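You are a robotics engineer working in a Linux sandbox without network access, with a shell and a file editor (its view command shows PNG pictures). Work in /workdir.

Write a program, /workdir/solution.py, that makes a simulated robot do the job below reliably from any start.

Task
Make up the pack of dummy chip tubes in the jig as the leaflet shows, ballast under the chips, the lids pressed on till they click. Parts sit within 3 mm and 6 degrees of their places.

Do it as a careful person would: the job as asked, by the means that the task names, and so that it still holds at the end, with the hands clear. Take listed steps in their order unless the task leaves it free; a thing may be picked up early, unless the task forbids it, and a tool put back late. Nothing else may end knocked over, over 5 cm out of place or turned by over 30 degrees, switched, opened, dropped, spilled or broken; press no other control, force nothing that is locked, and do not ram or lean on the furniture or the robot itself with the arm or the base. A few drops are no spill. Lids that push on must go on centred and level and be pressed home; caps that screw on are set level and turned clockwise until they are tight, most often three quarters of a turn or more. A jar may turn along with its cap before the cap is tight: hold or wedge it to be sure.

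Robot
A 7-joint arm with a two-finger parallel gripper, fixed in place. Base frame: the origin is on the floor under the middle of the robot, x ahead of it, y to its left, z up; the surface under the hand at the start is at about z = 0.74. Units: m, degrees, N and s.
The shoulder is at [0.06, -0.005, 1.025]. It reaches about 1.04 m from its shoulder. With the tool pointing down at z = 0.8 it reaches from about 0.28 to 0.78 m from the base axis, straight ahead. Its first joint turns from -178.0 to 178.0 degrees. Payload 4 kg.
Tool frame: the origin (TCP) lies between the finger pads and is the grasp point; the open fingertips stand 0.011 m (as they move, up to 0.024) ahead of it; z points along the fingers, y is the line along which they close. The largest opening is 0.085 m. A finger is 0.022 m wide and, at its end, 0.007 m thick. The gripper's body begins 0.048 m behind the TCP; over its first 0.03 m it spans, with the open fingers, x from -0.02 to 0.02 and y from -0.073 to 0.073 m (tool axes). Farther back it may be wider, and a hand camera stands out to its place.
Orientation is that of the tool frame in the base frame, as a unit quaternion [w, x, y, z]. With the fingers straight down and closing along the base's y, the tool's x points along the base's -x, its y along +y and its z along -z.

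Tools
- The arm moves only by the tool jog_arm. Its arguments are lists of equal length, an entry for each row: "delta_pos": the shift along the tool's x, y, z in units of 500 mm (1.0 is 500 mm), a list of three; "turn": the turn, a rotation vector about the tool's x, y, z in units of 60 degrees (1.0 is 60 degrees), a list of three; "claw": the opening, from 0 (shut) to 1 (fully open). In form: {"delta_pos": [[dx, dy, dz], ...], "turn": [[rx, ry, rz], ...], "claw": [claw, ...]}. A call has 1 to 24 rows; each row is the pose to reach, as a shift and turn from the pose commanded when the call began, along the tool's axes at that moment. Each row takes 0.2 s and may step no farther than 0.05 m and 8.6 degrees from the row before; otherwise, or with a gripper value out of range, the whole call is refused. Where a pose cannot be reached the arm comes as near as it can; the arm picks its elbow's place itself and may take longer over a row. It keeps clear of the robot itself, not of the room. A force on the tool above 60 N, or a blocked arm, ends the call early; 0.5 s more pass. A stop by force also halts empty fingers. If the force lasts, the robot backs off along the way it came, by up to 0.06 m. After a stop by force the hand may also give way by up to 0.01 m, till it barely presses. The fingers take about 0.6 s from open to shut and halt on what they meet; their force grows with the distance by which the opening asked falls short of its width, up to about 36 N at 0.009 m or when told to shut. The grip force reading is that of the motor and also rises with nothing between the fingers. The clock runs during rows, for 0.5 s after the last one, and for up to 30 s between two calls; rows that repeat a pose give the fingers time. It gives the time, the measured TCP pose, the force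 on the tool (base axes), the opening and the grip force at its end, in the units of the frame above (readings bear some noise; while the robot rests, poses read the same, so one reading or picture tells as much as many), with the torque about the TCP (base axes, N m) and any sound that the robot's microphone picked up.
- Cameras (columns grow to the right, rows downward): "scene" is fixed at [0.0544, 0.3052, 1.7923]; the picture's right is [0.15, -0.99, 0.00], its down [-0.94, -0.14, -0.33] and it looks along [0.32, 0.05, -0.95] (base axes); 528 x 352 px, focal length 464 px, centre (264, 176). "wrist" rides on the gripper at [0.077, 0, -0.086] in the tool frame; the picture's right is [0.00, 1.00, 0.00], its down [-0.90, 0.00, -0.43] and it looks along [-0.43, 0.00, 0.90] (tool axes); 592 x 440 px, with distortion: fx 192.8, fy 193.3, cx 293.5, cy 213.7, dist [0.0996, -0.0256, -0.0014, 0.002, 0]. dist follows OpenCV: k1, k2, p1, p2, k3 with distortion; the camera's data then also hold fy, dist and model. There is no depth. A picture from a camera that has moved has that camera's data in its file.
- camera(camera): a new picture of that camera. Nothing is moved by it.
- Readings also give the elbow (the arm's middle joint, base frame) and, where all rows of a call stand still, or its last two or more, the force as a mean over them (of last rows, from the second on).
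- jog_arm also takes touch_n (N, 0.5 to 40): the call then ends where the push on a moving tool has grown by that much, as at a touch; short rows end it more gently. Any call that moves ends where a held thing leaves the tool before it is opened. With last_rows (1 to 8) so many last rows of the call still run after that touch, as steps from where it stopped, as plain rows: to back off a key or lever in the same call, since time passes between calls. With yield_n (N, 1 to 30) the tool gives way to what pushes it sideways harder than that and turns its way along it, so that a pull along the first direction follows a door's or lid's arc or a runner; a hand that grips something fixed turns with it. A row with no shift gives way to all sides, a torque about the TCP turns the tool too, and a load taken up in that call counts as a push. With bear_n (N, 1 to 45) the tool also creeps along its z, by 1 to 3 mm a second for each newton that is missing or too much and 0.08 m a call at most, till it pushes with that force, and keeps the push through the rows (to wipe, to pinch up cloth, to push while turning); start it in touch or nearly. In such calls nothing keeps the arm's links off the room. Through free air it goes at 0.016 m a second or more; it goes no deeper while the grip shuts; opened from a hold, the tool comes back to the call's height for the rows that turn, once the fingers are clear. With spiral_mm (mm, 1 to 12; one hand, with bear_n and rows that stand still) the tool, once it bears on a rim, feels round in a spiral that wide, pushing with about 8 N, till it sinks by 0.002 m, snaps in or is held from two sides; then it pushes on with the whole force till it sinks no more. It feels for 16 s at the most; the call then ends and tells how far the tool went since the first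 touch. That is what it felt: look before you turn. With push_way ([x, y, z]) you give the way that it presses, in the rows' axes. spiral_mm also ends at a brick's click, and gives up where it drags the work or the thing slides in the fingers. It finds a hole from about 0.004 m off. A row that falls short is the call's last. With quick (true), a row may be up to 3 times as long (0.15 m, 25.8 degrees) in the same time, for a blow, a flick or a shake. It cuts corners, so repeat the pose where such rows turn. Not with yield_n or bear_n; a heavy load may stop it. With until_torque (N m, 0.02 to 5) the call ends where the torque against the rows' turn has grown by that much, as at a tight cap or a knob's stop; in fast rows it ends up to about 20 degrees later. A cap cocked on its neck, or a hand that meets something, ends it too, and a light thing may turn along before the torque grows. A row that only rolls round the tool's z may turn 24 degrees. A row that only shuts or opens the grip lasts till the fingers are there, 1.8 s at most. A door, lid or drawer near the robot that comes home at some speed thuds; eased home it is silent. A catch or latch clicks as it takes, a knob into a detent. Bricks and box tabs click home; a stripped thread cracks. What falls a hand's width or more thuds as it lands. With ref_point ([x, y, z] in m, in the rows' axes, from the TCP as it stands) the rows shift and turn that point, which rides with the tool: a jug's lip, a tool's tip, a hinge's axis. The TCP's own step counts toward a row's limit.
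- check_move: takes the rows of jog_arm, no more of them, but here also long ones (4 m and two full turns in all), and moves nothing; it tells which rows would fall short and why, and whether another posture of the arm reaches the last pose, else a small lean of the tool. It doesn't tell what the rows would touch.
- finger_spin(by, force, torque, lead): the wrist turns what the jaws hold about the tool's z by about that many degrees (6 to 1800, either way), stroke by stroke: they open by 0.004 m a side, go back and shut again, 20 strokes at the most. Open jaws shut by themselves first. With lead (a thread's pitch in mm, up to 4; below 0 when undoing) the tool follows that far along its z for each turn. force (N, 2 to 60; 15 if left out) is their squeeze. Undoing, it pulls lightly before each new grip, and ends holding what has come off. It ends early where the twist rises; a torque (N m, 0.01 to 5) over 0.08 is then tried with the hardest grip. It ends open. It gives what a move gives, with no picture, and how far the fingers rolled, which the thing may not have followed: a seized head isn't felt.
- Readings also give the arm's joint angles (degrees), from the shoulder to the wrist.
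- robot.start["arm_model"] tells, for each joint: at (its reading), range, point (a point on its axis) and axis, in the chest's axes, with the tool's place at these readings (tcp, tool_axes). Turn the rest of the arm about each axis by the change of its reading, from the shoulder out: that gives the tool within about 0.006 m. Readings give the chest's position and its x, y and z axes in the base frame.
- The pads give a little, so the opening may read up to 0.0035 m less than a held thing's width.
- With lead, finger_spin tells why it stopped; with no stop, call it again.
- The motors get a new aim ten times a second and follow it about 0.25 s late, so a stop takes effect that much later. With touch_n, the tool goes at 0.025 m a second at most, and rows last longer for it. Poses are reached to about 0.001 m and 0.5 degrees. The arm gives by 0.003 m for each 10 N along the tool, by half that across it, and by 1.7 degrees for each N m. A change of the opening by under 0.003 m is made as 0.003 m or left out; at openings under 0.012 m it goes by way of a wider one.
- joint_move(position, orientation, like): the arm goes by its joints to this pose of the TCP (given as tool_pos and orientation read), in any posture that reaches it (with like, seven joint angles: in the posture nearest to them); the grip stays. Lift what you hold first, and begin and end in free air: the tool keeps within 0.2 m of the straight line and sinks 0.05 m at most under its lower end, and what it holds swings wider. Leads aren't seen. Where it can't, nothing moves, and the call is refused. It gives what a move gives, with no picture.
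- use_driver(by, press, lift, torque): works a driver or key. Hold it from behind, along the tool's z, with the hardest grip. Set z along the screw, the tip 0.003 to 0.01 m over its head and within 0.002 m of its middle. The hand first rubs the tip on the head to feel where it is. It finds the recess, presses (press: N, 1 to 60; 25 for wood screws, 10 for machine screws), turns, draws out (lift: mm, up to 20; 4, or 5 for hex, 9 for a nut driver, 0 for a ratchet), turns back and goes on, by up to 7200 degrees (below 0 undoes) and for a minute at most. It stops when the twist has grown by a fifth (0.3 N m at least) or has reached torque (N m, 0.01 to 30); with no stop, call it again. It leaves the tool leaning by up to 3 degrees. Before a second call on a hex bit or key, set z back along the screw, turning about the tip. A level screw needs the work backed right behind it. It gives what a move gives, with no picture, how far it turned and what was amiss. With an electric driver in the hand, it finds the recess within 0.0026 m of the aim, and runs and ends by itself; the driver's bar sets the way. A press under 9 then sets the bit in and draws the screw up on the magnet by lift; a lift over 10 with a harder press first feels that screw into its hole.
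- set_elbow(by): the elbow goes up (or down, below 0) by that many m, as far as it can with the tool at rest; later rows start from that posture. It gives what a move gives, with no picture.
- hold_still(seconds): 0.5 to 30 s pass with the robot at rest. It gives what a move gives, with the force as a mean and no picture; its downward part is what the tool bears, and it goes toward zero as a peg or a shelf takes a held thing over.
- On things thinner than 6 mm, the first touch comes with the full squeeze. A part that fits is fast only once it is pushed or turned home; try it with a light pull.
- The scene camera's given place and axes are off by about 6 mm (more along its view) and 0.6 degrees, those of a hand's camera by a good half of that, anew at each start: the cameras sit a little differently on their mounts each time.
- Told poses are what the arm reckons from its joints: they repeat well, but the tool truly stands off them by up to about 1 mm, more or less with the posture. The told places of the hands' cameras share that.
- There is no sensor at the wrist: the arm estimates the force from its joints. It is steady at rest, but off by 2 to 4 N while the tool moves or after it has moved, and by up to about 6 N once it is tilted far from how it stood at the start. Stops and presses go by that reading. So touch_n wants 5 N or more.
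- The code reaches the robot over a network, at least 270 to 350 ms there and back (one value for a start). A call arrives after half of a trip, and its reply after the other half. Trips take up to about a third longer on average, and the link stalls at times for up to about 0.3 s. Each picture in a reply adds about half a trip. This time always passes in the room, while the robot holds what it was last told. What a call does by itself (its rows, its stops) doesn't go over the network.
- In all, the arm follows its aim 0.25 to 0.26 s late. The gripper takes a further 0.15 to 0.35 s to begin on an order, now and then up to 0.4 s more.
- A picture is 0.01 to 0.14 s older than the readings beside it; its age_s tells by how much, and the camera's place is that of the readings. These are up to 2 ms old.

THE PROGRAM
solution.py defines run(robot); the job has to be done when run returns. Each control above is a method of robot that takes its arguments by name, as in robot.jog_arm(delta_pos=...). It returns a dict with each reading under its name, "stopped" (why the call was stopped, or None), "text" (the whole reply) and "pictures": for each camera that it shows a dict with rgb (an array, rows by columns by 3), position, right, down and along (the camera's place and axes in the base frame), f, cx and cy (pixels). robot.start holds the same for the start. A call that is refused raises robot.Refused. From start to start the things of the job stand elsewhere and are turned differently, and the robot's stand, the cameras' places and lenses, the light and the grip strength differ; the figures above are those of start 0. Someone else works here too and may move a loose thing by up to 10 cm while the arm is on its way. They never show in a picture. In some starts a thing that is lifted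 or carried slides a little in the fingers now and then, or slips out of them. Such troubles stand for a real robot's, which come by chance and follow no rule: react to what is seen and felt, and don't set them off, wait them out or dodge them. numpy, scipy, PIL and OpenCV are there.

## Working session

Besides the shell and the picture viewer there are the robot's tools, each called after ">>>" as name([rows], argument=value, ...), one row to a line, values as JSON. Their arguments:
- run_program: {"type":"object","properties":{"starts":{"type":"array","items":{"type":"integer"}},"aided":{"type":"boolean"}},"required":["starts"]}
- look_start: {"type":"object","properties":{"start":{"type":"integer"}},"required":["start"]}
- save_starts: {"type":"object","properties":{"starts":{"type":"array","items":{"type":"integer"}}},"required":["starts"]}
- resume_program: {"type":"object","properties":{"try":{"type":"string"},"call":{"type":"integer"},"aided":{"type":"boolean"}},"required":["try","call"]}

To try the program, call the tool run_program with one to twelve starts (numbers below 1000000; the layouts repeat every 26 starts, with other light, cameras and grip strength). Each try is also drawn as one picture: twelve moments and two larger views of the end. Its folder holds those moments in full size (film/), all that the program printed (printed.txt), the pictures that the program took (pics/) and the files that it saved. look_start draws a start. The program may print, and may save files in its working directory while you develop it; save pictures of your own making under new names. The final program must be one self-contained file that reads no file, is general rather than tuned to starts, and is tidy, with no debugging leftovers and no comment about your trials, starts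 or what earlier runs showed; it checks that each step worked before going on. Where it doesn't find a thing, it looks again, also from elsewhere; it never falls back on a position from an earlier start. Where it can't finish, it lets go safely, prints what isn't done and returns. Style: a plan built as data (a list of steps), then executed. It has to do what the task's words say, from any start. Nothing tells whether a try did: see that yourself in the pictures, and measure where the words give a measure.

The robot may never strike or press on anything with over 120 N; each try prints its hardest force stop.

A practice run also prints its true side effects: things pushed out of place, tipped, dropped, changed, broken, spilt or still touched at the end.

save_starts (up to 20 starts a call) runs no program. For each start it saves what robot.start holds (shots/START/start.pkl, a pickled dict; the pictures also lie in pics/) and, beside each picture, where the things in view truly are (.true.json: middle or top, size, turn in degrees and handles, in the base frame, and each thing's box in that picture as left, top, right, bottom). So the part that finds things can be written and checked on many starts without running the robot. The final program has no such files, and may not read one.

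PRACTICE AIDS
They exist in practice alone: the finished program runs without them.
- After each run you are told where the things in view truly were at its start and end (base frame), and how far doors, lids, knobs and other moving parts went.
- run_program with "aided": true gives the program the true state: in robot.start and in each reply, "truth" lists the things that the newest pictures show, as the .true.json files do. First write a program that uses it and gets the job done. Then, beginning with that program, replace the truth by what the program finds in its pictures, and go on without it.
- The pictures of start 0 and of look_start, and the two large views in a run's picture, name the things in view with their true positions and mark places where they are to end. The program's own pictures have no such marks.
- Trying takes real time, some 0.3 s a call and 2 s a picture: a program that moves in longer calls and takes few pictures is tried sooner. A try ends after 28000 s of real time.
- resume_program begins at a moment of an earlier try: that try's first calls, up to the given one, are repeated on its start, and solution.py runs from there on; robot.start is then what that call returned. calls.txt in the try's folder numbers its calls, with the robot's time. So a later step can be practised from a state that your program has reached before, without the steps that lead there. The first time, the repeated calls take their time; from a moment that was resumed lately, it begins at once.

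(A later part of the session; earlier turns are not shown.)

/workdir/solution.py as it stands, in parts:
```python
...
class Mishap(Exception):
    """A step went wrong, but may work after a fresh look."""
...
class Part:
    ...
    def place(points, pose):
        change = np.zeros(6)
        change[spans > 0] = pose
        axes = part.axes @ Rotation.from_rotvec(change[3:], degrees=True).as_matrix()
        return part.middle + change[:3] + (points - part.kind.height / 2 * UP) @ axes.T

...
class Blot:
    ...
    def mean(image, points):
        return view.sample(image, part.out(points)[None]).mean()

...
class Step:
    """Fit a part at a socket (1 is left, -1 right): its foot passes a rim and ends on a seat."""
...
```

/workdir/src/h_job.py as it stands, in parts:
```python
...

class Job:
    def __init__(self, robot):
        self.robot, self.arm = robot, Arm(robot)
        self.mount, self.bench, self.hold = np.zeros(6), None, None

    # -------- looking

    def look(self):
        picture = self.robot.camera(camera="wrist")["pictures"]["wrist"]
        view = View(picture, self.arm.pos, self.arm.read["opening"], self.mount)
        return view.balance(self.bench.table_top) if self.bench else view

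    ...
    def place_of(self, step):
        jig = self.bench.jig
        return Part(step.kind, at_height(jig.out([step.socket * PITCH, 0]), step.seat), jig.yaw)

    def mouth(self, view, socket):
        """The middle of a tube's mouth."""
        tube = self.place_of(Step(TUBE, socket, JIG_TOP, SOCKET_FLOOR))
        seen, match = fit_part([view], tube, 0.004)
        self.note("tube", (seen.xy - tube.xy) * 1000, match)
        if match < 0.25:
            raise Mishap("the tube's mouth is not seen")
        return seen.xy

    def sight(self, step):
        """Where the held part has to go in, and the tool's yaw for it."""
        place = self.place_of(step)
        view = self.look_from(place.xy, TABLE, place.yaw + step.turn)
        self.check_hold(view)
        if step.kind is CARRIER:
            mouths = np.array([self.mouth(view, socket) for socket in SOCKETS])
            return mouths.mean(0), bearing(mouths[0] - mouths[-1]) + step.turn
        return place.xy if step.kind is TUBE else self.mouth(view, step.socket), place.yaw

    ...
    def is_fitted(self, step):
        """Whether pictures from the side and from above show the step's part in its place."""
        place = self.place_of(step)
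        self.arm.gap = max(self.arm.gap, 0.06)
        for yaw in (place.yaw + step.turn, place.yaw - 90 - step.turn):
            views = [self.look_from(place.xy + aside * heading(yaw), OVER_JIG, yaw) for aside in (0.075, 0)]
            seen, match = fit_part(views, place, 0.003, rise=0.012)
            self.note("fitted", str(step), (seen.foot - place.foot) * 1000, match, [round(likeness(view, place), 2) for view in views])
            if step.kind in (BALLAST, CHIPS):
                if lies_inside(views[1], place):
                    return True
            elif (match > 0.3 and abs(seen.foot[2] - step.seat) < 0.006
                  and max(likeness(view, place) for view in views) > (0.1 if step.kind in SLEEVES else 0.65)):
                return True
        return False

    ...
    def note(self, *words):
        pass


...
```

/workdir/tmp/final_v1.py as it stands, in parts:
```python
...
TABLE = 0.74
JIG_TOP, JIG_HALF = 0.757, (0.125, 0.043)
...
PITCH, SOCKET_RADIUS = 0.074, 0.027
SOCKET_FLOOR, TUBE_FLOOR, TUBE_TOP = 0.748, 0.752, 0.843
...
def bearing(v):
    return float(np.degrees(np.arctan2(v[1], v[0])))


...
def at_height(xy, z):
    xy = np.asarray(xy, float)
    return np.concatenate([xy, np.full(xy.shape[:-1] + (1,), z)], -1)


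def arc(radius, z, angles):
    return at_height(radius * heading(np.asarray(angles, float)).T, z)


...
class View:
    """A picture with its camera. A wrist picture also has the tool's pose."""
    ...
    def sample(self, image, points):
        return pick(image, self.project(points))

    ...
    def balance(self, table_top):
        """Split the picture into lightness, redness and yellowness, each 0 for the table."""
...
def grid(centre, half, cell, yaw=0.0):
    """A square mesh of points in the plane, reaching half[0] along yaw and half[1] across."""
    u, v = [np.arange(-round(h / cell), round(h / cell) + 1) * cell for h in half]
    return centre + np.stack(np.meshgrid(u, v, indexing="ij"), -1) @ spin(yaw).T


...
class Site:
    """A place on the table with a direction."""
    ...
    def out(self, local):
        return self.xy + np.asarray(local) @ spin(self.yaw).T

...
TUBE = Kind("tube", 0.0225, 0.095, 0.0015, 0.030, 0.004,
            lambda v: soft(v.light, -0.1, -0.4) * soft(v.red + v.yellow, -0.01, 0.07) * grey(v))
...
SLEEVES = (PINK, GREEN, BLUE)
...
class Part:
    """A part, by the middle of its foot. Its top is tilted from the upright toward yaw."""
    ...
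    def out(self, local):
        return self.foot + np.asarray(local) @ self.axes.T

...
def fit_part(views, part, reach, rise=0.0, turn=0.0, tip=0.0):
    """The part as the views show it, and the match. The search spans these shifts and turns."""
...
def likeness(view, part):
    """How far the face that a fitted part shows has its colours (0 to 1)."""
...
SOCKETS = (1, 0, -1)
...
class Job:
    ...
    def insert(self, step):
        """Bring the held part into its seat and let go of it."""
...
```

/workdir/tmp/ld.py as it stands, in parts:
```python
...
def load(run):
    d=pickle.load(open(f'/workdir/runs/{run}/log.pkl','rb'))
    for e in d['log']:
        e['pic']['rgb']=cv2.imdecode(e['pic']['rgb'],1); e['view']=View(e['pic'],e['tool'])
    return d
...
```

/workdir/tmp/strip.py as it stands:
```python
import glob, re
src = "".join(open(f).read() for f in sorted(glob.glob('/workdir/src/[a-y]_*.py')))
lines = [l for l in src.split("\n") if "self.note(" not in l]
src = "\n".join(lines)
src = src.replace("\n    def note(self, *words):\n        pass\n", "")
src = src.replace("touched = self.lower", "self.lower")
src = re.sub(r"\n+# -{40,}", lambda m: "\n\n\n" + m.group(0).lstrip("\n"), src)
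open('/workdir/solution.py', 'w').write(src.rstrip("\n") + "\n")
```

>>> run_program(starts=[267,268,270,272,273,274,276,277,278,279])

```text
start 267: the program ran to its end; ended at 798 s after 406 calls; force stops 0; side effects: none; picture: runs/039_start267/film.png
truly, at the start (base frame, m): plain tube middle [0.584, 0.529, 0.787], turned 1.0 degrees; pink sleeve middle [0.709, 0.211, 0.774], turned -158.0 degrees; ballast weight middle [0.64, -0.187, 0.765], turned -72.0 degrees; fake chip stack middle [0.713, 0.125, 0.758], turned 160.0 degrees; plain tube middle [0.726, 0.46, 0.787], turned 133.0 degrees; green sleeve middle [0.646, 0.354, 0.774], turned -174.0 degrees; ballast weight middle [0.711, 0.041, 0.765], turned -10.0 degrees; fake chip stack middle [0.718, -0.11, 0.758], turned -144.0 degrees; plain tube middle [0.457, 0.241, 0.787], turned 12.0 degrees; blue sleeve middle [0.451, 0.416, 0.774], turned 83.0 degrees; ballast weight middle [0.514, 0.007, 0.765], turned -121.0 degrees; fake chip stack middle [0.789, -0.133, 0.758], turned -101.0 degrees; tube carrier middle [0.544, 0.296, 0.754], turned -89.0 degrees; tube lid middle [0.501, -0.084, 0.748], turned -86.0 degrees; tube lid middle [0.523, -0.25, 0.748], turned -9.0 degrees; tube lid middle [0.586, -0.068, 0.748], turned 93.0 degrees
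truly, at the end (base frame, m): pink sleeve middle [0.618, 0.255, 0.791], turned -94.0 degrees; green sleeve middle [0.617, 0.18, 0.791], turned -144.0 degrees; tube carrier middle [0.617, 0.18, 0.839], turned -90.0 degrees; tube lid middle [0.618, 0.106, 0.839], turned -14.0 degrees; tube lid middle [0.618, 0.18, 0.839], turned 77.0 degrees; tube lid middle [0.617, 0.254, 0.839], turned 160.0 degrees; tube pack leaflet middle [0.886, 0.151, 0.873], turned -95.0 degrees
The pack is made up.

start 268: the program ran to its end; ended at 913 s after 453 calls; force stops 0; side effects: none; picture: runs/039_start268/film.png
truly, at the start (base frame, m): plain tube middle [0.662, 0.439, 0.787], turned 62.0 degrees; pink sleeve middle [0.635, 0.314, 0.774], turned 24.0 degrees; ballast weight middle [0.509, -0.034, 0.765], turned -91.0 degrees; fake chip stack middle [0.756, -0.31, 0.758], turned 10.0 degrees; plain tube middle [0.707, 0.171, 0.787], turned 96.0 degrees; green sleeve middle [0.517, 0.341, 0.774], turned 40.0 degrees; ballast weight middle [0.712, -0.065, 0.765], turned 172.0 degrees; fake chip stack middle [0.458, -0.135, 0.758], turned -109.0 degrees; plain tube middle [0.685, 0.033, 0.787], turned 23.0 degrees; blue sleeve middle [0.488, 0.494, 0.774], turned -8.0 degrees; ballast weight middle [0.589, -0.021, 0.765], turned 151.0 degrees; fake chip stack middle [0.68, -0.201, 0.758], turned -174.0 degrees; tube carrier middle [0.534, 0.126, 0.754], turned -88.0 degrees; tube lid middle [0.637, -0.099, 0.748], turned 62.0 degrees; tube lid middle [0.562, -0.249, 0.748], turned -76.0 degrees; tube lid middle [0.547, -0.143, 0.748], turned -68.0 degrees
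truly, at the end (base frame, m): pink sleeve middle [0.617, 0.204, 0.791], turned 56.0 degrees; green sleeve middle [0.617, 0.13, 0.791], turned 67.0 degrees; blue sleeve middle [0.617, 0.056, 0.791], turned 7.0 degrees; tube carrier middle [0.617, 0.129, 0.839], turned -90.0 degrees; tube lid middle [0.617, 0.056, 0.839], turned 132.0 degrees; tube lid middle [0.618, 0.205, 0.839], turned 8.0 degrees; tube lid middle [0.618, 0.13, 0.839], turned 9.0 degrees; tube pack leaflet middle [0.885, 0.145, 0.873], turned -86.0 degrees
tube (middle): the tube is not where it was
The pack is made up.

start 270: the program ran to its end; ended at 971 s after 477 calls; force stops 0; side effects: none; picture: runs/039_start270/film.png
truly, at the start (base frame, m): plain tube middle [0.478, 0.421, 0.787], turned 98.0 degrees; pink sleeve middle [0.659, 0.331, 0.774], turned 109.0 degrees; ballast weight middle [0.492, 0.038, 0.765], turned 164.0 degrees; fake chip stack middle [0.705, 0.084, 0.758], turned -146.0 degrees; plain tube middle [0.436, 0.548, 0.787], turned 18.0 degrees; green sleeve middle [0.759, 0.474, 0.774], turned -150.0 degrees; ballast weight middle [0.582, -0.21, 0.765], turned -77.0 degrees; fake chip stack middle [0.597, -0.063, 0.758], turned 96.0 degrees; plain tube middle [0.588, 0.426, 0.787], turned -147.0 degrees; blue sleeve middle [0.555, 0.562, 0.774], turned 163.0 degrees; ballast weight middle [0.697, 0.189, 0.765], turned 28.0 degrees; fake chip stack middle [0.708, -0.051, 0.758], turned -151.0 degrees; tube carrier middle [0.537, 0.25, 0.754], turned 91.0 degrees; tube lid middle [0.52, -0.136, 0.748], turned 34.0 degrees; tube lid middle [0.829, -0.147, 0.748], turned 93.0 degrees; tube lid middle [0.597, 0.016, 0.748], turned 84.0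 degrees
truly, at the end (base frame, m): green sleeve middle [0.617, 0.181, 0.791], turned -123.0 degrees; blue sleeve middle [0.617, 0.107, 0.791], turned 178.0 degrees; tube carrier middle [0.617, 0.18, 0.839], turned 90.0 degrees; tube lid middle [0.618, 0.254, 0.839], turned 109.0 degrees; tube lid middle [0.617, 0.106, 0.839], turned 164.0 degrees; tube lid middle [0.617, 0.18, 0.839], turned -101.0 degrees; tube pack leaflet middle [0.862, 0.159, 0.873], turned -92.0 degrees
tube (left): the tube is not where it was
The pack is made up.

start 272: the program ran to its end; ended at 855 s after 421 calls; force stops 0; side effects: none; picture: runs/039_start272/film.png
truly, at the start (base frame, m): plain tube middle [0.444, 0.348, 0.787], turned 119.0 degrees; pink sleeve middle [0.512, 0.603, 0.774], turned -179.0 degrees; ballast weight middle [0.426, 0.23, 0.765], turned 123.0 degrees; fake chip stack middle [0.46, 0.161, 0.758], turned 161.0 degrees; plain tube middle [0.729, 0.355, 0.787], turned -172.0 degrees; green sleeve middle [0.738, 0.538, 0.774], turned 81.0 degrees; ballast weight middle [0.762, -0.086, 0.765], turned -135.0 degrees; fake chip stack middle [0.577, 0.089, 0.758], turned -118.0 degrees; plain tube middle [0.53, 0.428, 0.787], turned -67.0 degrees; blue sleeve middle [0.464, 0.527, 0.774], turned -157.0 degrees; ballast weight middle [0.709, 0.165, 0.765], turned 173.0 degrees; fake chip stack middle [0.561, -0.089, 0.758], turned -118.0 degrees; tube carrier middle [0.529, 0.262, 0.754], turned -90.0 degrees; tube lid middle [0.482, -0.156, 0.748], turned 159.0 degrees; tube lid middle [0.734, 0.055, 0.748], turned -118.0 degrees; tube lid middle [0.519, 0.005, 0.748], turned 125.0 degrees
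truly, at the end (base frame, m): pink sleeve middle [0.618, 0.355, 0.791], turned -168.0 degrees; green sleeve middle [0.618, 0.281, 0.791], turned 103.0 degrees; blue sleeve middle [0.618, 0.206, 0.791], turned -145.0 degrees; tube carrier middle [0.617, 0.28, 0.839], turned -90.0 degrees; tube lid middle [0.618, 0.206, 0.839], turned -123.0 degrees; tube lid middle [0.617, 0.28, 0.839], turned -61.0 degrees; tube lid middle [0.617, 0.354, 0.839], turned -175.0 degrees; tube pack leaflet middle [0.898, 0.277, 0.873], turned -92.0 degrees
The pack is made up.

start 273: the program ran to its end; ended at 1006 s after 476 calls; force stops 0; side effects: none; picture: runs/039_start273/film.png
truly, at the start (base frame, m): plain tube middle [0.639, 0.331, 0.787], turned -156.0 degrees; pink sleeve middle [0.821, 0.435, 0.774], turned 75.0 degrees; ballast weight middle [0.636, -0.046, 0.765], turned 162.0 degrees; fake chip stack middle [0.645, -0.125, 0.758], turned -157.0 degrees; plain tube middle [0.761, 0.112, 0.787], turned 103.0 degrees; green sleeve middle [0.574, 0.505, 0.774], turned -138.0 degrees; ballast weight middle [0.557, -0.033, 0.765], turned 41.0 degrees; fake chip stack middle [0.507, -0.248, 0.758], turned -180.0 degrees; plain tube middle [0.753, 0.345, 0.787], turned 135.0 degrees; blue sleeve middle [0.569, 0.414, 0.774], turned -74.0 degrees; ballast weight middle [0.771, -0.184, 0.765], turned 2.0 degrees; fake chip stack middle [0.737, 0.036, 0.758], turned 141.0 degrees; tube carrier middle [0.572, 0.14, 0.754], turned 88.0 degrees; tube lid middle [0.505, -0.158, 0.748], turned -120.0 degrees; tube lid middle [0.601, -0.278, 0.748], turned -75.0 degrees; tube lid middle [0.858, -0.205, 0.748], turned 132.0 degrees
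truly, at the end (base frame, m): pink sleeve middle [0.667, 0.205, 0.791], turned 77.0 degrees; green sleeve middle [0.668, 0.13, 0.791], turned -119.0 degrees; blue sleeve middle [0.667, 0.057, 0.791], turned -50.0 degrees; tube carrier middle [0.668, 0.13, 0.839], turned 90.0 degrees; tube lid middle [0.667, 0.205, 0.839], turned -42.0 degrees; tube lid middle [0.668, 0.13, 0.839], turned 19.0 degrees; tube lid middle [0.667, 0.056, 0.839], turned -154.0 degrees; tube pack leaflet middle [0.916, 0.13, 0.873], turned -90.0 degrees
tube (right): the tube has moved in the fingers
ballast (left): the ballast has moved in the fingers
The pack is made up.

start 274: the program ran to its end; ended at 792 s after 396 calls; force stops 0; side effects: none; picture: runs/039_start274/film.png
truly, at the start (base frame, m): plain tube middle [0.227, 0.416, 0.787], turned -126.0 degrees; pink sleeve middle [0.198, 0.584, 0.774], turned -119.0 degrees; ballast weight middle [0.36, 0.278, 0.765], turned 82.0 degrees; fake chip stack middle [0.509, 0.171, 0.758], turned 105.0 degrees; plain tube middle [0.3, 0.556, 0.787], turned -145.0 degrees; green sleeve middle [0.157, 0.497, 0.774], turned 84.0 degrees; ballast weight middle [0.533, 0.255, 0.765], turned 64.0 degrees; fake chip stack middle [0.618, 0.319, 0.758], turned 33.0 degrees; plain tube middle [0.367, 0.61, 0.787], turned 18.0 degrees; blue sleeve middle [0.177, 0.67, 0.774], turned 51.0 degrees; ballast weight middle [0.481, 0.497, 0.765], turned -122.0 degrees; fake chip stack middle [0.706, 0.296, 0.758], turned -109.0 degrees; tube carrier middle [0.392, 0.357, 0.754], turned 135.0 degrees; tube lid middle [0.553, 0.109, 0.748], turned 134.0 degrees; tube lid middle [0.55, 0.444, 0.748], turned 48.0 degrees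; tube lid middle [0.665, 0.191, 0.748], turned 168.0 degrees
truly, at the end (base frame, m): pink sleeve middle [0.397, 0.476, 0.791], turned -84.0 degrees; green sleeve middle [0.45, 0.423, 0.791], turned 118.0 degrees; blue sleeve middle [0.502, 0.37, 0.791], turned 80.0 degrees; tube carrier middle [0.45, 0.423, 0.839], turned 135.0 degrees; tube lid middle [0.398, 0.475, 0.839], turned -132.0 degrees; tube lid middle [0.503, 0.37, 0.839], turned 146.0 degrees; tube lid middle [0.451, 0.423, 0.839], turned -102.0 degrees; tube pack leaflet middle [0.693, 0.547, 0.873], turned -42.0 degrees
The pack is made up.

start 276: the program ran to its end; ended at 838 s after 418 calls; force stops 0; side effects: none; picture: runs/039_start276/film.png
truly, at the start (base frame, m): plain tube middle [0.459, 0.371, 0.787], turned 179.0 degrees; pink sleeve middle [0.654, 0.378, 0.774], turned -156.0 degrees; ballast weight middle [0.633, 0.199, 0.765], turned 38.0 degrees; fake chip stack middle [0.773, -0.104, 0.758], turned 50.0 degrees; plain tube middle [0.504, 0.478, 0.787], turned 84.0 degrees; green sleeve middle [0.653, 0.602, 0.774], turned 103.0 degrees; ballast weight middle [0.436, -0.226, 0.765], turned -110.0 degrees; fake chip stack middle [0.384, -0.026, 0.758], turned 74.0 degrees; plain tube middle [0.381, 0.436, 0.787], turned -92.0 degrees; blue sleeve middle [0.526, 0.618, 0.774], turned 112.0 degrees; ballast weight middle [0.632, 0.302, 0.765], turned -84.0 degrees; fake chip stack middle [0.479, -0.019, 0.758], turned -128.0 degrees; tube carrier middle [0.421, 0.2, 0.754], turned 101.0 degrees; tube lid middle [0.419, -0.141, 0.748], turned -165.0 degrees; tube lid middle [0.625, 0.086, 0.748], turned -111.0 degrees; tube lid middle [0.603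, -0.155, 0.748], turned -160.0 degrees
truly, at the end (base frame, m): pink sleeve middle [0.567, 0.304, 0.791], turned -124.0 degrees; green sleeve middle [0.568, 0.231, 0.791], turned 121.0 degrees; blue sleeve middle [0.567, 0.157, 0.791], turned 124.0 degrees; tube carrier middle [0.567, 0.231, 0.839], turned 90.0 degrees; tube lid middle [0.568, 0.23, 0.839], turned -86.0 degrees; tube lid middle [0.567, 0.156, 0.839], turned 21.0 degrees; tube lid middle [0.567, 0.304, 0.839], turned -86.0 degrees; tube pack leaflet middle [0.832, 0.161, 0.873], turned -83.0 degrees
The pack is made up.

start 277: the program ran to its end; ended at 950 s after 474 calls; force stops 0; side effects: none; picture: runs/039_start277/film.png
truly, at the start (base frame, m): plain tube middle [0.506, 0.391, 0.787], turned -73.0 degrees; pink sleeve middle [0.737, 0.605, 0.774], turned -86.0 degrees; ballast weight middle [0.534, 0.064, 0.765], turned 36.0 degrees; fake chip stack middle [0.489, -0.031, 0.758], turned 81.0 degrees; plain tube middle [0.565, 0.484, 0.787], turned -167.0 degrees; green sleeve middle [0.646, 0.469, 0.774], turned -64.0 degrees; ballast weight middle [0.679, 0.272, 0.765], turned -166.0 degrees; fake chip stack middle [0.698, 0.184, 0.758], turned 89.0 degrees; plain tube middle [0.684, 0.365, 0.787], turned 161.0 degrees; blue sleeve middle [0.469, 0.557, 0.774], turned -93.0 degrees; ballast weight middle [0.655, 0.02, 0.765], turned 74.0 degrees; fake chip stack middle [0.65, 0.083, 0.758], turned 9.0 degrees; tube carrier middle [0.494, 0.215, 0.754], turned -124.0 degrees; tube lid middle [0.516, -0.195, 0.748], turned -144.0 degrees; tube lid middle [0.557, -0.077, 0.748], turned -88.0 degrees; tube lid middle [0.765, 0.002, 0.748], turned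 -174.0 degrees
truly, at the end (base frame, m): pink sleeve middle [0.618, 0.305, 0.791], turned -65.0 degrees; green sleeve middle [0.618, 0.231, 0.791], turned -39.0 degrees; blue sleeve middle [0.617, 0.157, 0.791], turned -80.0 degrees; tube carrier middle [0.617, 0.23, 0.839], turned -90.0 degrees; tube lid middle [0.618, 0.231, 0.839], turned -61.0 degrees; tube lid middle [0.618, 0.304, 0.839], turned -20.0 degrees; tube lid middle [0.618, 0.157, 0.839], turned -114.0 degrees; tube pack leaflet middle [0.875, 0.286, 0.873], turned -81.0 degrees
blue sleeve (right): the fingers missed the blue sleeve
The pack is made up.

start 278: the program ran to its end; ended at 798 s after 410 calls; force stops 0; side effects: none; picture: runs/039_start278/film.png
truly, at the start (base frame, m): plain tube middle [0.417, 0.425, 0.787], turned 31.0 degrees; pink sleeve middle [0.445, 0.52, 0.774], turned -7.0 degrees; ballast weight middle [0.511, 0.015, 0.765], turned 7.0 degrees; fake chip stack middle [0.684, -0.188, 0.758], turned -92.0 degrees; plain tube middle [0.597, 0.521, 0.787], turned -144.0 degrees; green sleeve middle [0.686, 0.532, 0.774], turned -54.0 degrees; ballast weight middle [0.467, -0.218, 0.765], turned -95.0 degrees; fake chip stack middle [0.625, 0.0, 0.758], turned -47.0 degrees; plain tube middle [0.674, 0.41, 0.787], turned -16.0 degrees; blue sleeve middle [0.699, 0.252, 0.774], turned -32.0 degrees; ballast weight middle [0.555, 0.199, 0.765], turned -72.0 degrees; fake chip stack middle [0.499, 0.074, 0.758], turned 98.0 degrees; tube carrier middle [0.47, 0.247, 0.754], turned -90.0 degrees; tube lid middle [0.468, -0.077, 0.748], turned -3.0 degrees; tube lid middle [0.686, 0.142, 0.748], turned -74.0 degrees; tube lid middle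 [0.596, -0.117, 0.748], turned -81.0 degrees
truly, at the end (base frame, m): pink sleeve middle [0.618, 0.304, 0.791], turned 3.0 degrees; green sleeve middle [0.618, 0.231, 0.791], turned -32.0 degrees; blue sleeve middle [0.618, 0.155, 0.791], turned 47.0 degrees; tube carrier middle [0.618, 0.229, 0.839], turned -90.0 degrees; tube lid middle [0.618, 0.304, 0.839], turned 66.0 degrees; tube lid middle [0.618, 0.155, 0.839], turned 4.0 degrees; tube lid middle [0.618, 0.231, 0.839], turned -11.0 degrees; tube pack leaflet middle [0.86, 0.213, 0.873], turned -86.0 degrees
The pack is made up.

start 279: the program ran to its end; ended at 1020 s after 501 calls; force stops 0; side effects: none; picture: runs/039_start279/film.png
truly, at the start (base frame, m): plain tube middle [0.499, 0.473, 0.787], turned -116.0 degrees; pink sleeve middle [0.588, 0.454, 0.774], turned 17.0 degrees; ballast weight middle [0.525, 0.035, 0.765], turned -94.0 degrees; fake chip stack middle [0.506, -0.078, 0.758], turned -42.0 degrees; plain tube middle [0.462, 0.363, 0.787], turned -68.0 degrees; green sleeve middle [0.782, 0.482, 0.774], turned 149.0 degrees; ballast weight middle [0.423, 0.11, 0.765], turned 111.0 degrees; fake chip stack middle [0.603, -0.21, 0.758], turned -44.0 degrees; plain tube middle [0.662, 0.557, 0.787], turned 122.0 degrees; blue sleeve middle [0.687, 0.365, 0.774], turned -103.0 degrees; ballast weight middle [0.784, -0.101, 0.765], turned 153.0 degrees; fake chip stack middle [0.718, -0.093, 0.758], turned 85.0 degrees; tube carrier middle [0.53, 0.202, 0.754], turned -85.0 degrees; tube lid middle [0.479, -0.201, 0.748], turned -157.0 degrees; tube lid middle [0.61, 0.002, 0.748], turned -129.0 degrees; tube lid middle [0.751, -0.233, 0.748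], turned 83.0 degrees
truly, at the end (base frame, m): pink sleeve middle [0.618, 0.255, 0.791], turned 38.0 degrees; green sleeve middle [0.617, 0.18, 0.791], turned 178.0 degrees; blue sleeve middle [0.618, 0.107, 0.791], turned -73.0 degrees; tube carrier middle [0.618, 0.179, 0.839], turned -90.0 degrees; tube lid middle [0.618, 0.254, 0.839], turned -77.0 degrees; tube lid middle [0.618, 0.18, 0.839], turned 18.0 degrees; tube lid middle [0.618, 0.106, 0.839], turned 162.0 degrees; tube pack leaflet middle [0.88, 0.166, 0.873], turned -81.0 degrees
chip stack (left): the fingers missed the chip stack
The pack is made up.
```

```bash
cd /workdir/runs; python3 - <<'EOF'
import glob,re,numpy as np,collections
D=collections.defaultdict(list)
for f in sorted(glob.glob('03[89]*/notes.txt')):
    for l in open(f,errors='ignore'):
        w=l.split()
        if len(w)<2: continue
        num=[float(x) for x in re.findall(r'(?<![\w/])-?\d+\.?\d*(?:e-?\d+)?',l.split(' ',1)[1])]
        r=f[9:12]
        if w[1]=='see': D['see '+w[2]].append((num[0],r))
        elif w[1]=='hold': D['hold match'].append((num[1],r)); D['hold -|slide|'].append((-abs(num[0]),r))
        elif w[1]=='tube': D['mouth'].append((num[2],r))
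        elif w[1]=='fitted':
            k=w[2]
            if k in('ballast','chip'): D['fit like '+k].append((num[-1],r))
            else: D['fit match '+k].append((num[3],r)); D['fit like '+k].append((max(num[-2:]),r))
        elif w[1]=='entry': D['entry -z'].append((-num[2],r))
        elif w[1]=='STOP/HEARD' or w[1]=='survey' and w[2]!=w[3]: print(r,l.strip()[:170])
for k,v in sorted(D.items()):
    v.sort(); print(k.ljust(20),len(v),'med %.2f'%v[len(v)//2][0],' '.join('%.2f(%s)'%x for x in v[:6]))
EOF
```

```text
264 t200 STOP/HEARD stopped in row 7: the held thing left the tool; the commande thud [0.5277 0.4745 0.956 ] [0.5279 0.4749 0.9234] 0.0409
264 t656 STOP/HEARD stopped in row 4: the held thing left the tool; the commande  [0.4877 0.0203 0.8007] [0.4877 0.0205 0.8812] 0.0287
264 t850 STOP/HEARD stopped in row 5: the held thing left the tool; the commande  [0.431  0.0351 0.775 ] [0.4314 0.0349 0.8709] 0.0287
266 t620 STOP/HEARD stopped in row 8: the held thing left the tool; the commande thud [ 0.7371 -0.1122  0.7884] [ 0.7152 -0.0932  0.9184] 0.0347
266 t711 STOP/HEARD stopped in row 7: the held thing left the tool; the commande  [ 0.7704 -0.1763  0.7865] [ 0.7693 -0.1764  0.9116] 0.0347
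entry -z             258 med 9.10 4.09(273) 8.10(266) 8.20(270) 8.28(262) 8.29(270) 8.39(262)
fit like ballast     58 med 1.00 0.42(264) 0.50(264) 0.50(264) 0.51(264) 0.51(264) 0.53(264)
fit like blue        21 med 0.48 0.00(277) 0.00(277) 0.04(270) 0.08(266) 0.10(261) 0.12(268)
fit like carrier     16 med 1.00 1.00(260) 1.00(261) 1.00(262) 1.00(263) 1.00(264) 1.00(266)
fit like chip        60 med 1.00 0.00(261) 0.00(261) 0.00(266) 0.00(266) 0.00(266) 0.00(266)
fit like green       16 med 0.44 0.21(263) 0.27(260) 0.30(279) 0.32(261) 0.33(264) 0.35(267)
fit like lid         48 med 1.00 1.00(260) 1.00(260) 1.00(260) 1.00(261) 1.00(261) 1.00(261)
fit like pink        18 med 0.47 0.08(272) 0.08(278) 0.21(262) 0.22(263) 0.29(270) 0.34(279)
fit like tube        60 med 0.96 0.00(264) 0.00(264) 0.00(270) 0.00(270) 0.00(270) 0.00(270)
fit match blue       21 med 0.50 0.39(277) 0.42(277) 0.47(268) 0.48(266) 0.48(270) 0.48(270)
fit match carrier    16 med 0.42 0.39(268) 0.40(264) 0.40(276) 0.40(279) 0.41(267) 0.41(261)
fit match green      16 med 0.49 0.45(270) 0.46(268) 0.47(261) 0.47(267) 0.48(262) 0.48(279)
fit match lid        48 med 0.54 0.47(267) 0.48(279) 0.49(276) 0.49(270) 0.49(261) 0.50(264)
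fit match pink       18 med 0.49 0.43(267) 0.43(268) 0.45(263) 0.45(260) 0.46(278) 0.46(270)
fit match tube       60 med 0.43 0.15(268) 0.15(270) 0.16(270) 0.16(268) 0.17(270) 0.17(264)
hold -|slide|        520 med -0.25 -7.00(263) -5.75(264) -5.00(273) -4.50(266) -3.75(266) -3.75(273)
hold match           520 med 0.57 0.28(270) 0.28(279) 0.29(279) 0.30(270) 0.31(263) 0.32(264)
mouth                241 med 0.58 0.28(261) 0.29(260) 0.30(279) 0.31(263) 0.32(268) 0.33(273)
see ballast          55 med 0.41 0.30(268) 0.34(270) 0.34(267) 0.35(266) 0.35(261) 0.35(268)
see blue             23 med 0.49 0.45(273) 0.46(279) 0.46(268) 0.46(263) 0.47(270) 0.47(279)
see carrier          16 med 0.73 0.65(267) 0.68(268) 0.70(270) 0.71(262) 0.72(279) 0.72(260)
see chip             58 med 0.63 0.57(277) 0.57(276) 0.58(260) 0.59(273) 0.59(263) 0.59(266)
see green            26 med 0.48 0.40(263) 0.41(267) 0.42(268) 0.42(273) 0.43(266) 0.44(261)
see lid              56 med 0.62 0.50(264) 0.52(278) 0.52(263) 0.54(276) 0.54(270) 0.55(268)
see pink             23 med 0.47 0.42(261) 0.44(272) 0.44(273) 0.45(263) 0.45(273) 0.45(279)
see tube             75 med 0.40 0.09(270) 0.11(268) 0.34(270) 0.35(261) 0.35(270) 0.36(270)
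```

```bash
cd /workdir/runs; grep -a "fitted .*sleeve" 03[89]*/notes.txt | awk -F'[][]' '{split($4,a,", "); m=(a[1]>a[2])?a[1]:a[2]; if (m<0.3) print}' | cut -c10-140; echo; grep -a -B2 -A3 "fitted blue" 039_start277/notes.txt | cut -c1-120; echo;  for d in 03[89]*; do grep -a -E " tube \[|grasp" $d/notes.txt | awk -v d=$d '{ if ($2=="grasp") g=$3; else if ($NF<0.37) print d, g, $0 }'; done
```

```text
260/notes.txt:t305/14 fitted green sleeve (middle) [-0.1 -0.7 -1.6] 0.5012 [0.27, 0.0]
261/notes.txt:t374/14 fitted blue sleeve (right) [ 0.375  0.625 -0.8  ] 0.4961 [0.1, 0.0]
262/notes.txt:t261/12 fitted pink sleeve (left) [ 0.3  0.  -1.2] 0.503 [0.21, 0.0]
263/notes.txt:t323/14 fitted pink sleeve (left) [ 0.8 -0.6 -2. ] 0.4458 [0.22, 0.0]
263/notes.txt:t391/14 fitted green sleeve (middle) [ 0.5  0.1 -1.2] 0.5117 [0.21, 0.0]
263/notes.txt:t461/15 fitted blue sleeve (right) [ 0.9 -0.4 -2. ] 0.4918 [0.25, 0.0]
266/notes.txt:t407/14 fitted blue sleeve (right) [0.6 0.3 0. ] 0.5171 [0.08, 0.0]
268/notes.txt:t466/23 fitted blue sleeve (right) [ 0.  -0.7 -0.4] 0.4719 [0.12, 0.0]
270/notes.txt:t369/22 fitted pink sleeve (left) [-0.1  0.8  0.4] 0.4561 [0.29, 0.0]
270/notes.txt:t507/24 fitted blue sleeve (right) [0.  0.6 0. ] 0.4811 [0.04, 0.0]
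272/notes.txt:t286/11 fitted pink sleeve (left) [ 1.2 -0.4 -2. ] 0.5375 [0.08, 0.0]
274/notes.txt:t343/12 fitted blue sleeve (right) [ 0.3  0.  -1.2] 0.5018 [0.26, 0.0]
277/notes.txt:t401/13 fitted blue sleeve (right) [ 0.8  0.7 -0.8] 0.4167 [0.0, 0.0]
277/notes.txt:t408/13 fitted blue sleeve (right) [ 0.   0.9 -1.2] 0.3913 [0.0, 0.0]
278/notes.txt:t276/11 fitted pink sleeve (left) [-0.3  0.6 -1.2] 0.5169 [0.08, 0.0]

t398/13 pic 58 is_fitted
t401/13 pic 59 is_fitted
t401/13 fitted blue sleeve (right) [ 0.8  0.7 -0.8] 0.4167 [0.0, 0.0]
t405/13 pic 60 is_fitted
t408/13 pic 61 is_fitted
t408/13 fitted blue sleeve (right) [ 0.   0.9 -1.2] 0.3913 [0.0, 0.0]
t413/13 pic 62 survey
t416/13 pic 63 survey
t420/13 pic 64 survey
--
t500/21 pic 80 is_fitted
t503/21 pic 81 is_fitted
t503/21 fitted blue sleeve (right) [ 0.6  0.4 -0.8] 0.5808 [0.58, 0.0]
t508/21 pic 82 aim_anew
t508/21 see ballast 0.4534 [ 0.     -0.0003  0.    ]
t508/21 grasp ballast [0.5335 0.0635] 0.0 pose 30.0282 -0.0 -0.0 lean 0 0.044 0.008 0.057 14.6

038_start260 carrier t602/19 tube [-0.6667  1.0667] 0.2921
038_start261 carrier t718/25 tube [1.2    0.5667] 0.2849
038_start262 carrier t646/18 tube [-0.1333  0.    ] 0.352
038_start263 carrier t740/20 tube [0.6667 0.8   ] 0.311
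038_start264 tube t270/23 examine tube [0.5297 0.4792] (array([0.5292, 0.4789, 0.7875]), 0, 0.0)
038_start264 carrier t1200/71 tube [-1.3333  0.9333] 0.3306
038_start264 carrier t1200/71 tube [-1.0667  0.1333] 0.3537
038_start266 carrier t870/31 tube [0.9333 0.8   ] 0.3588
039_start267 carrier t629/17 tube [0.7    0.7667] 0.327
039_start268 tube t208/20 examine tube [0.7083 0.241 ] (array([0.7081, 0.2407, 0.7875]), 0, 0.0)
039_start268 carrier t741/27 tube [0.5333 1.2   ] 0.3211
039_start270  t185/19 examine tube [0.688  0.4186] (array([0.6875, 0.4181, 0.7875]), 0, 0.0)
039_start270 carrier t763/28 tube [0.6667 1.6   ] 0.3599
039_start272 carrier t682/17 tube [0.8    0.5333] 0.3347
039_start273 carrier t799/19 tube [0.     0.9333] 0.3261
039_start274 carrier t618/16 tube [-0.9333  0.9333] 0.3641
039_start276 carrier t664/17 tube [0.1333 1.0667] 0.3575
039_start277 carrier t753/25 tube [0.  1.2] 0.3629
039_start278 carrier t632/17 tube [0.5333 1.2   ] 0.3456
039_start279 carrier t815/24 tube [ 0.6667 -0.2667] 0.3041
```

```bash
cd /workdir; cat > tmp/t_show.py <<'EOF'
import sys,pickle,numpy as np,cv2,re
ims=[]
for a in sys.argv[1:]:
    run,idx=a.split(':')
    L=pickle.load(open(f'runs/{run}/log.pkl','rb'))['log']
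    if not idx.isdigit():
        N=open(f'runs/{run}/notes.txt',errors='ignore').read().split('\n')
        k=[i for i,l in enumerate(N) if l.startswith(idx)][0]
        while ' pic ' not in N[k]: k-=1
        idx=int(N[k].split()[2]); print(run,idx)
        if L[idx]['tag']=='is_fitted' and L[idx-1]['tag']=='is_fitted': idx-=1
    im=cv2.imdecode(L[int(idx)]['pic']['rgb'],1)[...,::-1][20:340,130:460].copy(); cv2.putText(im,a[9:],(3,15),0,0.5,(255,255,0),1); ims.append(im)
while len(ims)%4: ims.append(ims[0]*0)
cv2.imwrite('tmp/a.png',np.vstack([np.hstack(ims[i:i+4]) for i in range(0,len(ims),4)]))
EOF
python3 tmp/t_show.py 038_start261:t374 038_start266:t407 039_start270:t507 039_start272:t286 039_start278:t276 039_start268:t466 038_start260:t602 038_start261:t718
```

```text
038_start261 57
038_start266 61
039_start270 86
039_start272 45
039_start278 45
039_start268 80
038_start260 94
038_start261 118
```

View /workdir/tmp/a.png

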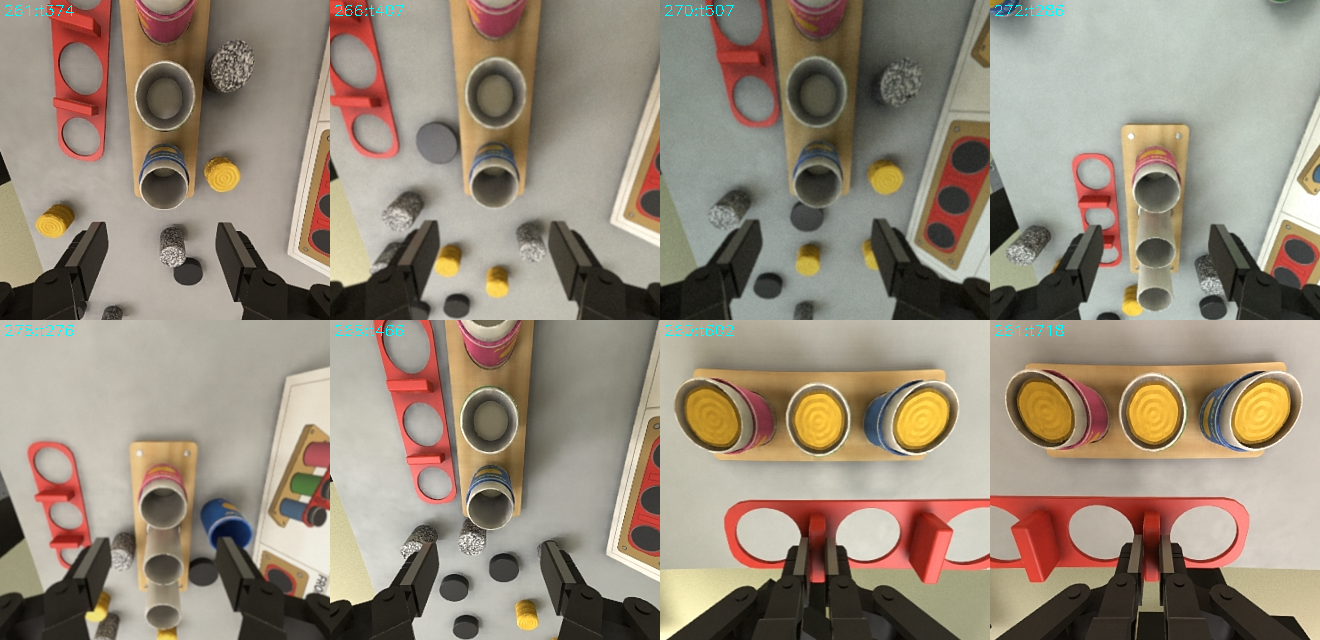

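```bash
cd /workdir; cat > tmp/t_margin.py <<'EOF'
import sys,pickle,glob,collections,numpy as np,cv2
sys.path.insert(0,'/workdir/tmp')
from final_v1 import *
MOUTH=replace(TUBE,name='mouth',height=0.018)
K={k.name:k for k in SLEEVES}
def like2(view,part):
    kind=part.kind; facing=bearing((view.origin-part.foot)@part.axes)
    face=np.concatenate([arc(kind.radius,z,facing+np.arange(-70,71,7)) for z in np.linspace(0.5,0.95,10)*kind.height])
    return float(np.quantile(view.sample(kind.looks(view),part.out(face)[None]),0.9))
D=collections.defaultdict(list)
for f in sorted(glob.glob('runs/03[89]*/log.pkl')):
    G=pickle.load(open(f,'rb')); jig=Site(*G['jig']); r=f[14:17]
    tt=at_height(grid(jig.xy,(0.5,0.11),0.01,jig.yaw).reshape(-1,2),TABLE)
    def V(e): return View({**e['pic'],'rgb':cv2.imdecode(e['pic']['rgb'],1)},e['tool'],e['gap'],G['mount']).balance(tt)
    for i,e in enumerate(G['log']):
        if e['tag']=='sight' and e['step'][0]!='tube':
            v=V(e)
            for s in (SOCKETS if e['step'][0]=='carrier' else [e['step'][1]]):
                xy=jig.out([s*PITCH,0])
                a,ma=fit_part([v],Part(TUBE,at_height(xy,SOCKET_FLOOR),jig.yaw),0.004)
                b,mb=fit_part([v],Part(MOUTH,at_height(xy,TUBE_TOP-0.018),jig.yaw),0.004)
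                k='carrier' if e['step'][0]=='carrier' else 'other'
                D['old '+k].append((ma,r)); D['new '+k].append((mb,r)); D['-diff mm '+k].append((-1000*np.linalg.norm(a.xy-b.xy),r))
                D['-off old '+k].append((-1000*np.linalg.norm(a.xy-xy),r)); D['-off new '+k].append((-1000*np.linalg.norm(b.xy-xy),r))
        if e['tag']=='sight' and e['step'][0]=='tube':
            v=V(e); xy=jig.out([e['step'][1]*PITCH,0])
            D['-empty old'].append((-fit_part([v],Part(TUBE,at_height(xy,SOCKET_FLOOR),jig.yaw),0.004)[1],r))
            D['-empty new'].append((-fit_part([v],Part(MOUTH,at_height(xy,TUBE_TOP-0.018),jig.yaw),0.004)[1],r))
        if e['tag']=='is_fitted' and (e['step'][0] in K or e['step'][0]=='tube'):
            xy=jig.out([e['step'][1]*PITCH,0]); v=V(e)
            side=np.linalg.norm(v.origin[:2]-xy)>0.04
            for k in SLEEVES:
                p=Part(k,at_height(xy,JIG_TOP),jig.yaw)
                if k.name==e['step'][0]:
                    if side: D['sleeve old'].append((likeness(v,p),r)); D['sleeve new'].append((like2(v,p),r))
                else: D['-nosleeve old'].append((-likeness(v,p),r)); D['-nosleeve new'].append((-like2(v,p),r))
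for k,v in sorted(D.items()):
    v.sort(); print(k.ljust(20),len(v),'med %.2f'%v[len(v)//2][0],' '.join('%.2f(%s)'%x for x in v[:7]))
EOF
python3 tmp/t_margin.py
```

```text
-diff mm carrier     48 med -0.00 -3.88(261) -3.53(268) -1.37(264) -1.06(260) -0.30(279) -0.28(270) -0.23(274)
-diff mm other       194 med -0.00 -0.00(260) -0.00(260) -0.00(260) -0.00(260) -0.00(260) -0.00(260) -0.00(260)
-empty new           52 med -0.19 -0.23(276) -0.21(274) -0.21(274) -0.21(263) -0.21(266) -0.21(268) -0.20(272)
-empty old           52 med -0.19 -0.23(276) -0.21(274) -0.21(274) -0.21(263) -0.21(266) -0.21(268) -0.20(272)
-nosleeve new        580 med -0.00 -0.00(260) -0.00(260) -0.00(260) -0.00(260) -0.00(260) -0.00(260) -0.00(260)
-nosleeve old        580 med -0.00 -0.00(260) -0.00(260) -0.00(260) -0.00(260) -0.00(260) -0.00(260) -0.00(260)
-off new carrier     48 med -0.75 -3.21(261) -2.27(268) -1.86(264) -1.63(264) -1.61(278) -1.54(270) -1.36(277)
-off new other       194 med -0.72 -2.31(279) -2.28(279) -2.14(279) -2.00(279) -1.89(279) -1.87(279) -1.87(261)
-off old carrier     48 med -0.75 -1.73(270) -1.63(264) -1.61(278) -1.36(277) -1.33(261) -1.32(274) -1.31(268)
-off old other       194 med -0.72 -2.31(279) -2.28(279) -2.14(279) -2.00(279) -1.89(279) -1.87(279) -1.87(261)
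new carrier          48 med 0.42 0.31(260) 0.31(273) 0.32(268) 0.33(263) 0.33(261) 0.34(267) 0.35(273)
new other            194 med 0.59 0.44(274) 0.46(274) 0.47(278) 0.47(274) 0.47(274) 0.48(270) 0.48(266)
old carrier          48 med 0.41 0.28(261) 0.29(260) 0.30(279) 0.31(263) 0.32(268) 0.33(273) 0.33(267)
old other            194 med 0.59 0.44(274) 0.46(274) 0.47(278) 0.47(274) 0.47(274) 0.48(270) 0.48(266)
sleeve new           55 med 1.00 0.00(277) 0.00(277) 0.09(270) 0.13(266) 0.23(272) 0.25(278) 0.33(268)
sleeve old           55 med 0.46 0.00(277) 0.00(277) 0.03(270) 0.07(266) 0.07(278) 0.08(272) 0.08(261)
```

```bash
cd /workdir && python3 - <<'EOF'
f='src/h_job.py'; s=open(f).read()
def sub(a,b):
    global s
    assert s.count(a)==1,a
    s=s.replace(a,b)
i=s.index('    def mouth(self'); j=s.index('    def sight(self')
s=s[:i]+'''    def mouths(self, view, sockets):
        """The middles of the mouths of the tubes in these sockets."""
        tubes = [self.place_of(Step(TUBE, socket, JIG_TOP, SOCKET_FLOOR)) for socket in sockets]
        seen, matches = zip(*(fit_part([view], tube, 0.004) for tube in tubes))
        self.note("mouths", matches)
        if np.mean(matches) < 0.25:
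            raise Mishap("the tube's mouth is not seen")
        return np.array([tube.xy for tube in seen])

'''+s[j:]
sub("mouths = np.array([self.mouth(view, socket) for socket in SOCKETS])","mouths = self.mouths(view, SOCKETS)")
sub("self.mouth(view, step.socket), place.yaw","self.mouths(view, [step.socket])[0], place.yaw")
sub("(0.1 if step.kind in SLEEVES else 0.65)","(0.05 if step.kind in SLEEVES else 0.65)")
sub('''class Job:
    def __init__''','''class Job:
    """Works through the plan: looks, takes a part, fits it and checks the result."""

    def __init__''')
open(f,'w').write(s)
EOF
python3 tmp/strip.py; python3 tmp/lint.py; python3 -m py_compile solution.py; cp solution.py tmp/final_v2.py; grep -n "note\|open(\|pickle\|truth\|import" solution.py; sed -n '/# -------- fitting$/,$p' solution.py
```

```text
undefined set()
2:from collections import Counter
3:from contextlib import suppress
4:from dataclasses import dataclass, replace
5:from functools import cached_property, lru_cache
6:from itertools import product
8:import cv2
9:import numpy as np
10:from scipy.optimize import differential_evolution, least_squares
11:from scipy.spatial.transform import Rotation
    # -------- fitting

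    def place_of(self, step):
        jig = self.bench.jig
        return Part(step.kind, at_height(jig.out([step.socket * PITCH, 0]), step.seat), jig.yaw)

    def mouths(self, view, sockets):
        """The middles of the mouths of the tubes in these sockets."""
        tubes = [self.place_of(Step(TUBE, socket, JIG_TOP, SOCKET_FLOOR)) for socket in sockets]
        seen, matches = zip(*(fit_part([view], tube, 0.004) for tube in tubes))
        if np.mean(matches) < 0.25:
            raise Mishap("the tube's mouth is not seen")
        return np.array([tube.xy for tube in seen])

    def sight(self, step):
        """Where the held part has to go in, and the tool's yaw for it."""
        place = self.place_of(step)
        view = self.look_from(place.xy, TABLE, place.yaw + step.turn)
        self.check_hold(view)
        if step.kind is CARRIER:
            mouths = self.mouths(view, SOCKETS)
            return mouths.mean(0), bearing(mouths[0] - mouths[-1]) + step.turn
        return place.xy if step.kind is TUBE else self.mouths(view, [step.socket])[0], place.yaw

    def insert(self, step):
        """Bring the held part into its seat and let go of it. A lid is left loose for the press."""
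        arm = self.arm
        middle, yaw = self.sight(step)
        self.travel(self.hold.pose_for(at_height(middle, step.rim + 0.012), yaw))
        for nudge in NUDGES:
            for height in (0.007, 0.003):
                miss = at_height(middle + nudge, step.rim + height) - self.held_foot()
                self.go([arm.aim.shifted(miss)] * 4)
            self.lower(0.012, 0.0015)
            self.feel_hold()
            self.check_hold(self.look())
            if self.held_foot()[2] < step.rim - 0.005:
                break
            self.go([arm.aim.shifted(0.006 * UP)] * 2)
        else:
            raise Mishap(f"the {step} does not go into its place")
        drop = self.held_foot()[2] - step.seat + 0.004
        if step.falls:
            drop = min(drop, arm.pos[2] - tip_ahead(arm.read["opening"]) - TUBE_TOP - 0.002)
        if step.kind is not LID:
            self.lower(drop, 0.004)
        self.let_go()

    def press(self, lid):
        """Press a lid home with the fingertips, harder if it does not snap."""
        arm = self.arm
        top = lid.foot + (LID.height + tip_ahead(0.02)) * UP
        self.travel(Pose(top + 0.012 * UP, lid.yaw))
        arm.set_gap(0.02)
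        for force in (28, 40):
            self.go([replace(arm.aim, pos=top + 0.005 * UP)] * 3)
            self.lower(0.008 + force / 1200, 0.0014, force)
            self.go(line(arm.aim, arm.aim.with_z(top[2] + 0.012), 0.01))
            if "snap" in arm.heard or "click" in arm.heard:
                return
        raise Mishap("it did not snap on")

    def is_fitted(self, step):
        """Whether pictures from the side and from above show the step's part in its place."""
        place = self.place_of(step)
        self.arm.gap = max(self.arm.gap, 0.06)
        for yaw in (place.yaw + step.turn, place.yaw - 90 - step.turn):
            views = [self.look_from(place.xy + aside * heading(yaw), OVER_JIG, yaw) for aside in (0.075, 0)]
            seen, match = fit_part(views, place, 0.003, rise=0.012)
            if step.kind in (BALLAST, CHIPS):
                if lies_inside(views[1], place):
                    return True
            elif (match > 0.3 and abs(seen.foot[2] - step.seat) < 0.006
                  and max(likeness(view, place) for view in views) > (0.05 if step.kind in SLEEVES else 0.65)):
                return True
        return False

    # -------- the whole job

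    def landing(self, todo):
        """The step at whose place a part like the next step's has come to sit, or None."""
        alike = [step for step in todo if step.seat == todo[0].seat]
        return next((step for step in alike if self.is_fitted(replace(step, kind=todo[0].kind))), None)

    def recover(self, todo):
        """Get ready to try again; gives the step whose part has fallen into its place, if any."""
        bench, kind = self.bench, todo[0].kind
        if self.arm.cramped:
            self.arm.unwind()
        if self.hold:
            return self.set_down()
        step = self.landing(todo)
        if not step:
            if kind in self.survey(todo):
                raise Trouble(f"a {kind.name} is missing")
        elif step.kind is not kind:
            astray = self.place_of(replace(step, kind=kind))
            bench.loose = [part for part in bench.loose if part.kind is not kind] + [astray]
        else:
            return step

    def do_next(self, todo):
        """Fit the next part; gives the step that is done."""
        for attempt in range(10):
            step = todo[0]
            try:
                landed = attempt and self.recover(todo)
                if landed:
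                    step = landed
                else:
                    self.fetch(step.kind)
                    self.insert(step)
                    if not self.is_fitted(step):
                        raise Mishap("it is not seen in its place")
                if step.kind is LID:
                    self.press(self.place_of(step))
                return step
            except Mishap as mishap:
                print(f"{step}: {mishap}")
        raise Trouble(f"the {todo[0]} failed time after time")

    def work_off(self, todo):
        """Do the steps in their order, taking each off the list when it is done."""
        self.arm.unwind()
        self.survey(todo, self.find_jig())
        while todo:
            done = self.do_next(todo)
            todo.remove(done)
            self.bench.fitted.append(self.place_of(done))

    def withdraw(self):
        """Put down what is held and lift the hand clear."""
        with suppress(Trouble, Mishap):
            if self.hold:
                self.set_down()
        if self.hold:
            self.lower(self.arm.aim.pos[2] - TABLE)
            self.let_go()
        self.arm.move(self.arm.aim.with_z(max(self.arm.aim.pos[2], 0.95)), 0.025)
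        self.arm.move(self.arm.aim.with_z(HIGH))


def run(robot):
    job, todo = Job(robot), list(PLAN)
    try:
        job.work_off(todo)
    except (Trouble, Mishap, robot.Refused) as trouble:
        print(f"Stopped: {trouble}. Not done: {', '.join(map(str, todo))}.")
    else:
        print("The pack is made up.")
    job.withdraw()
```

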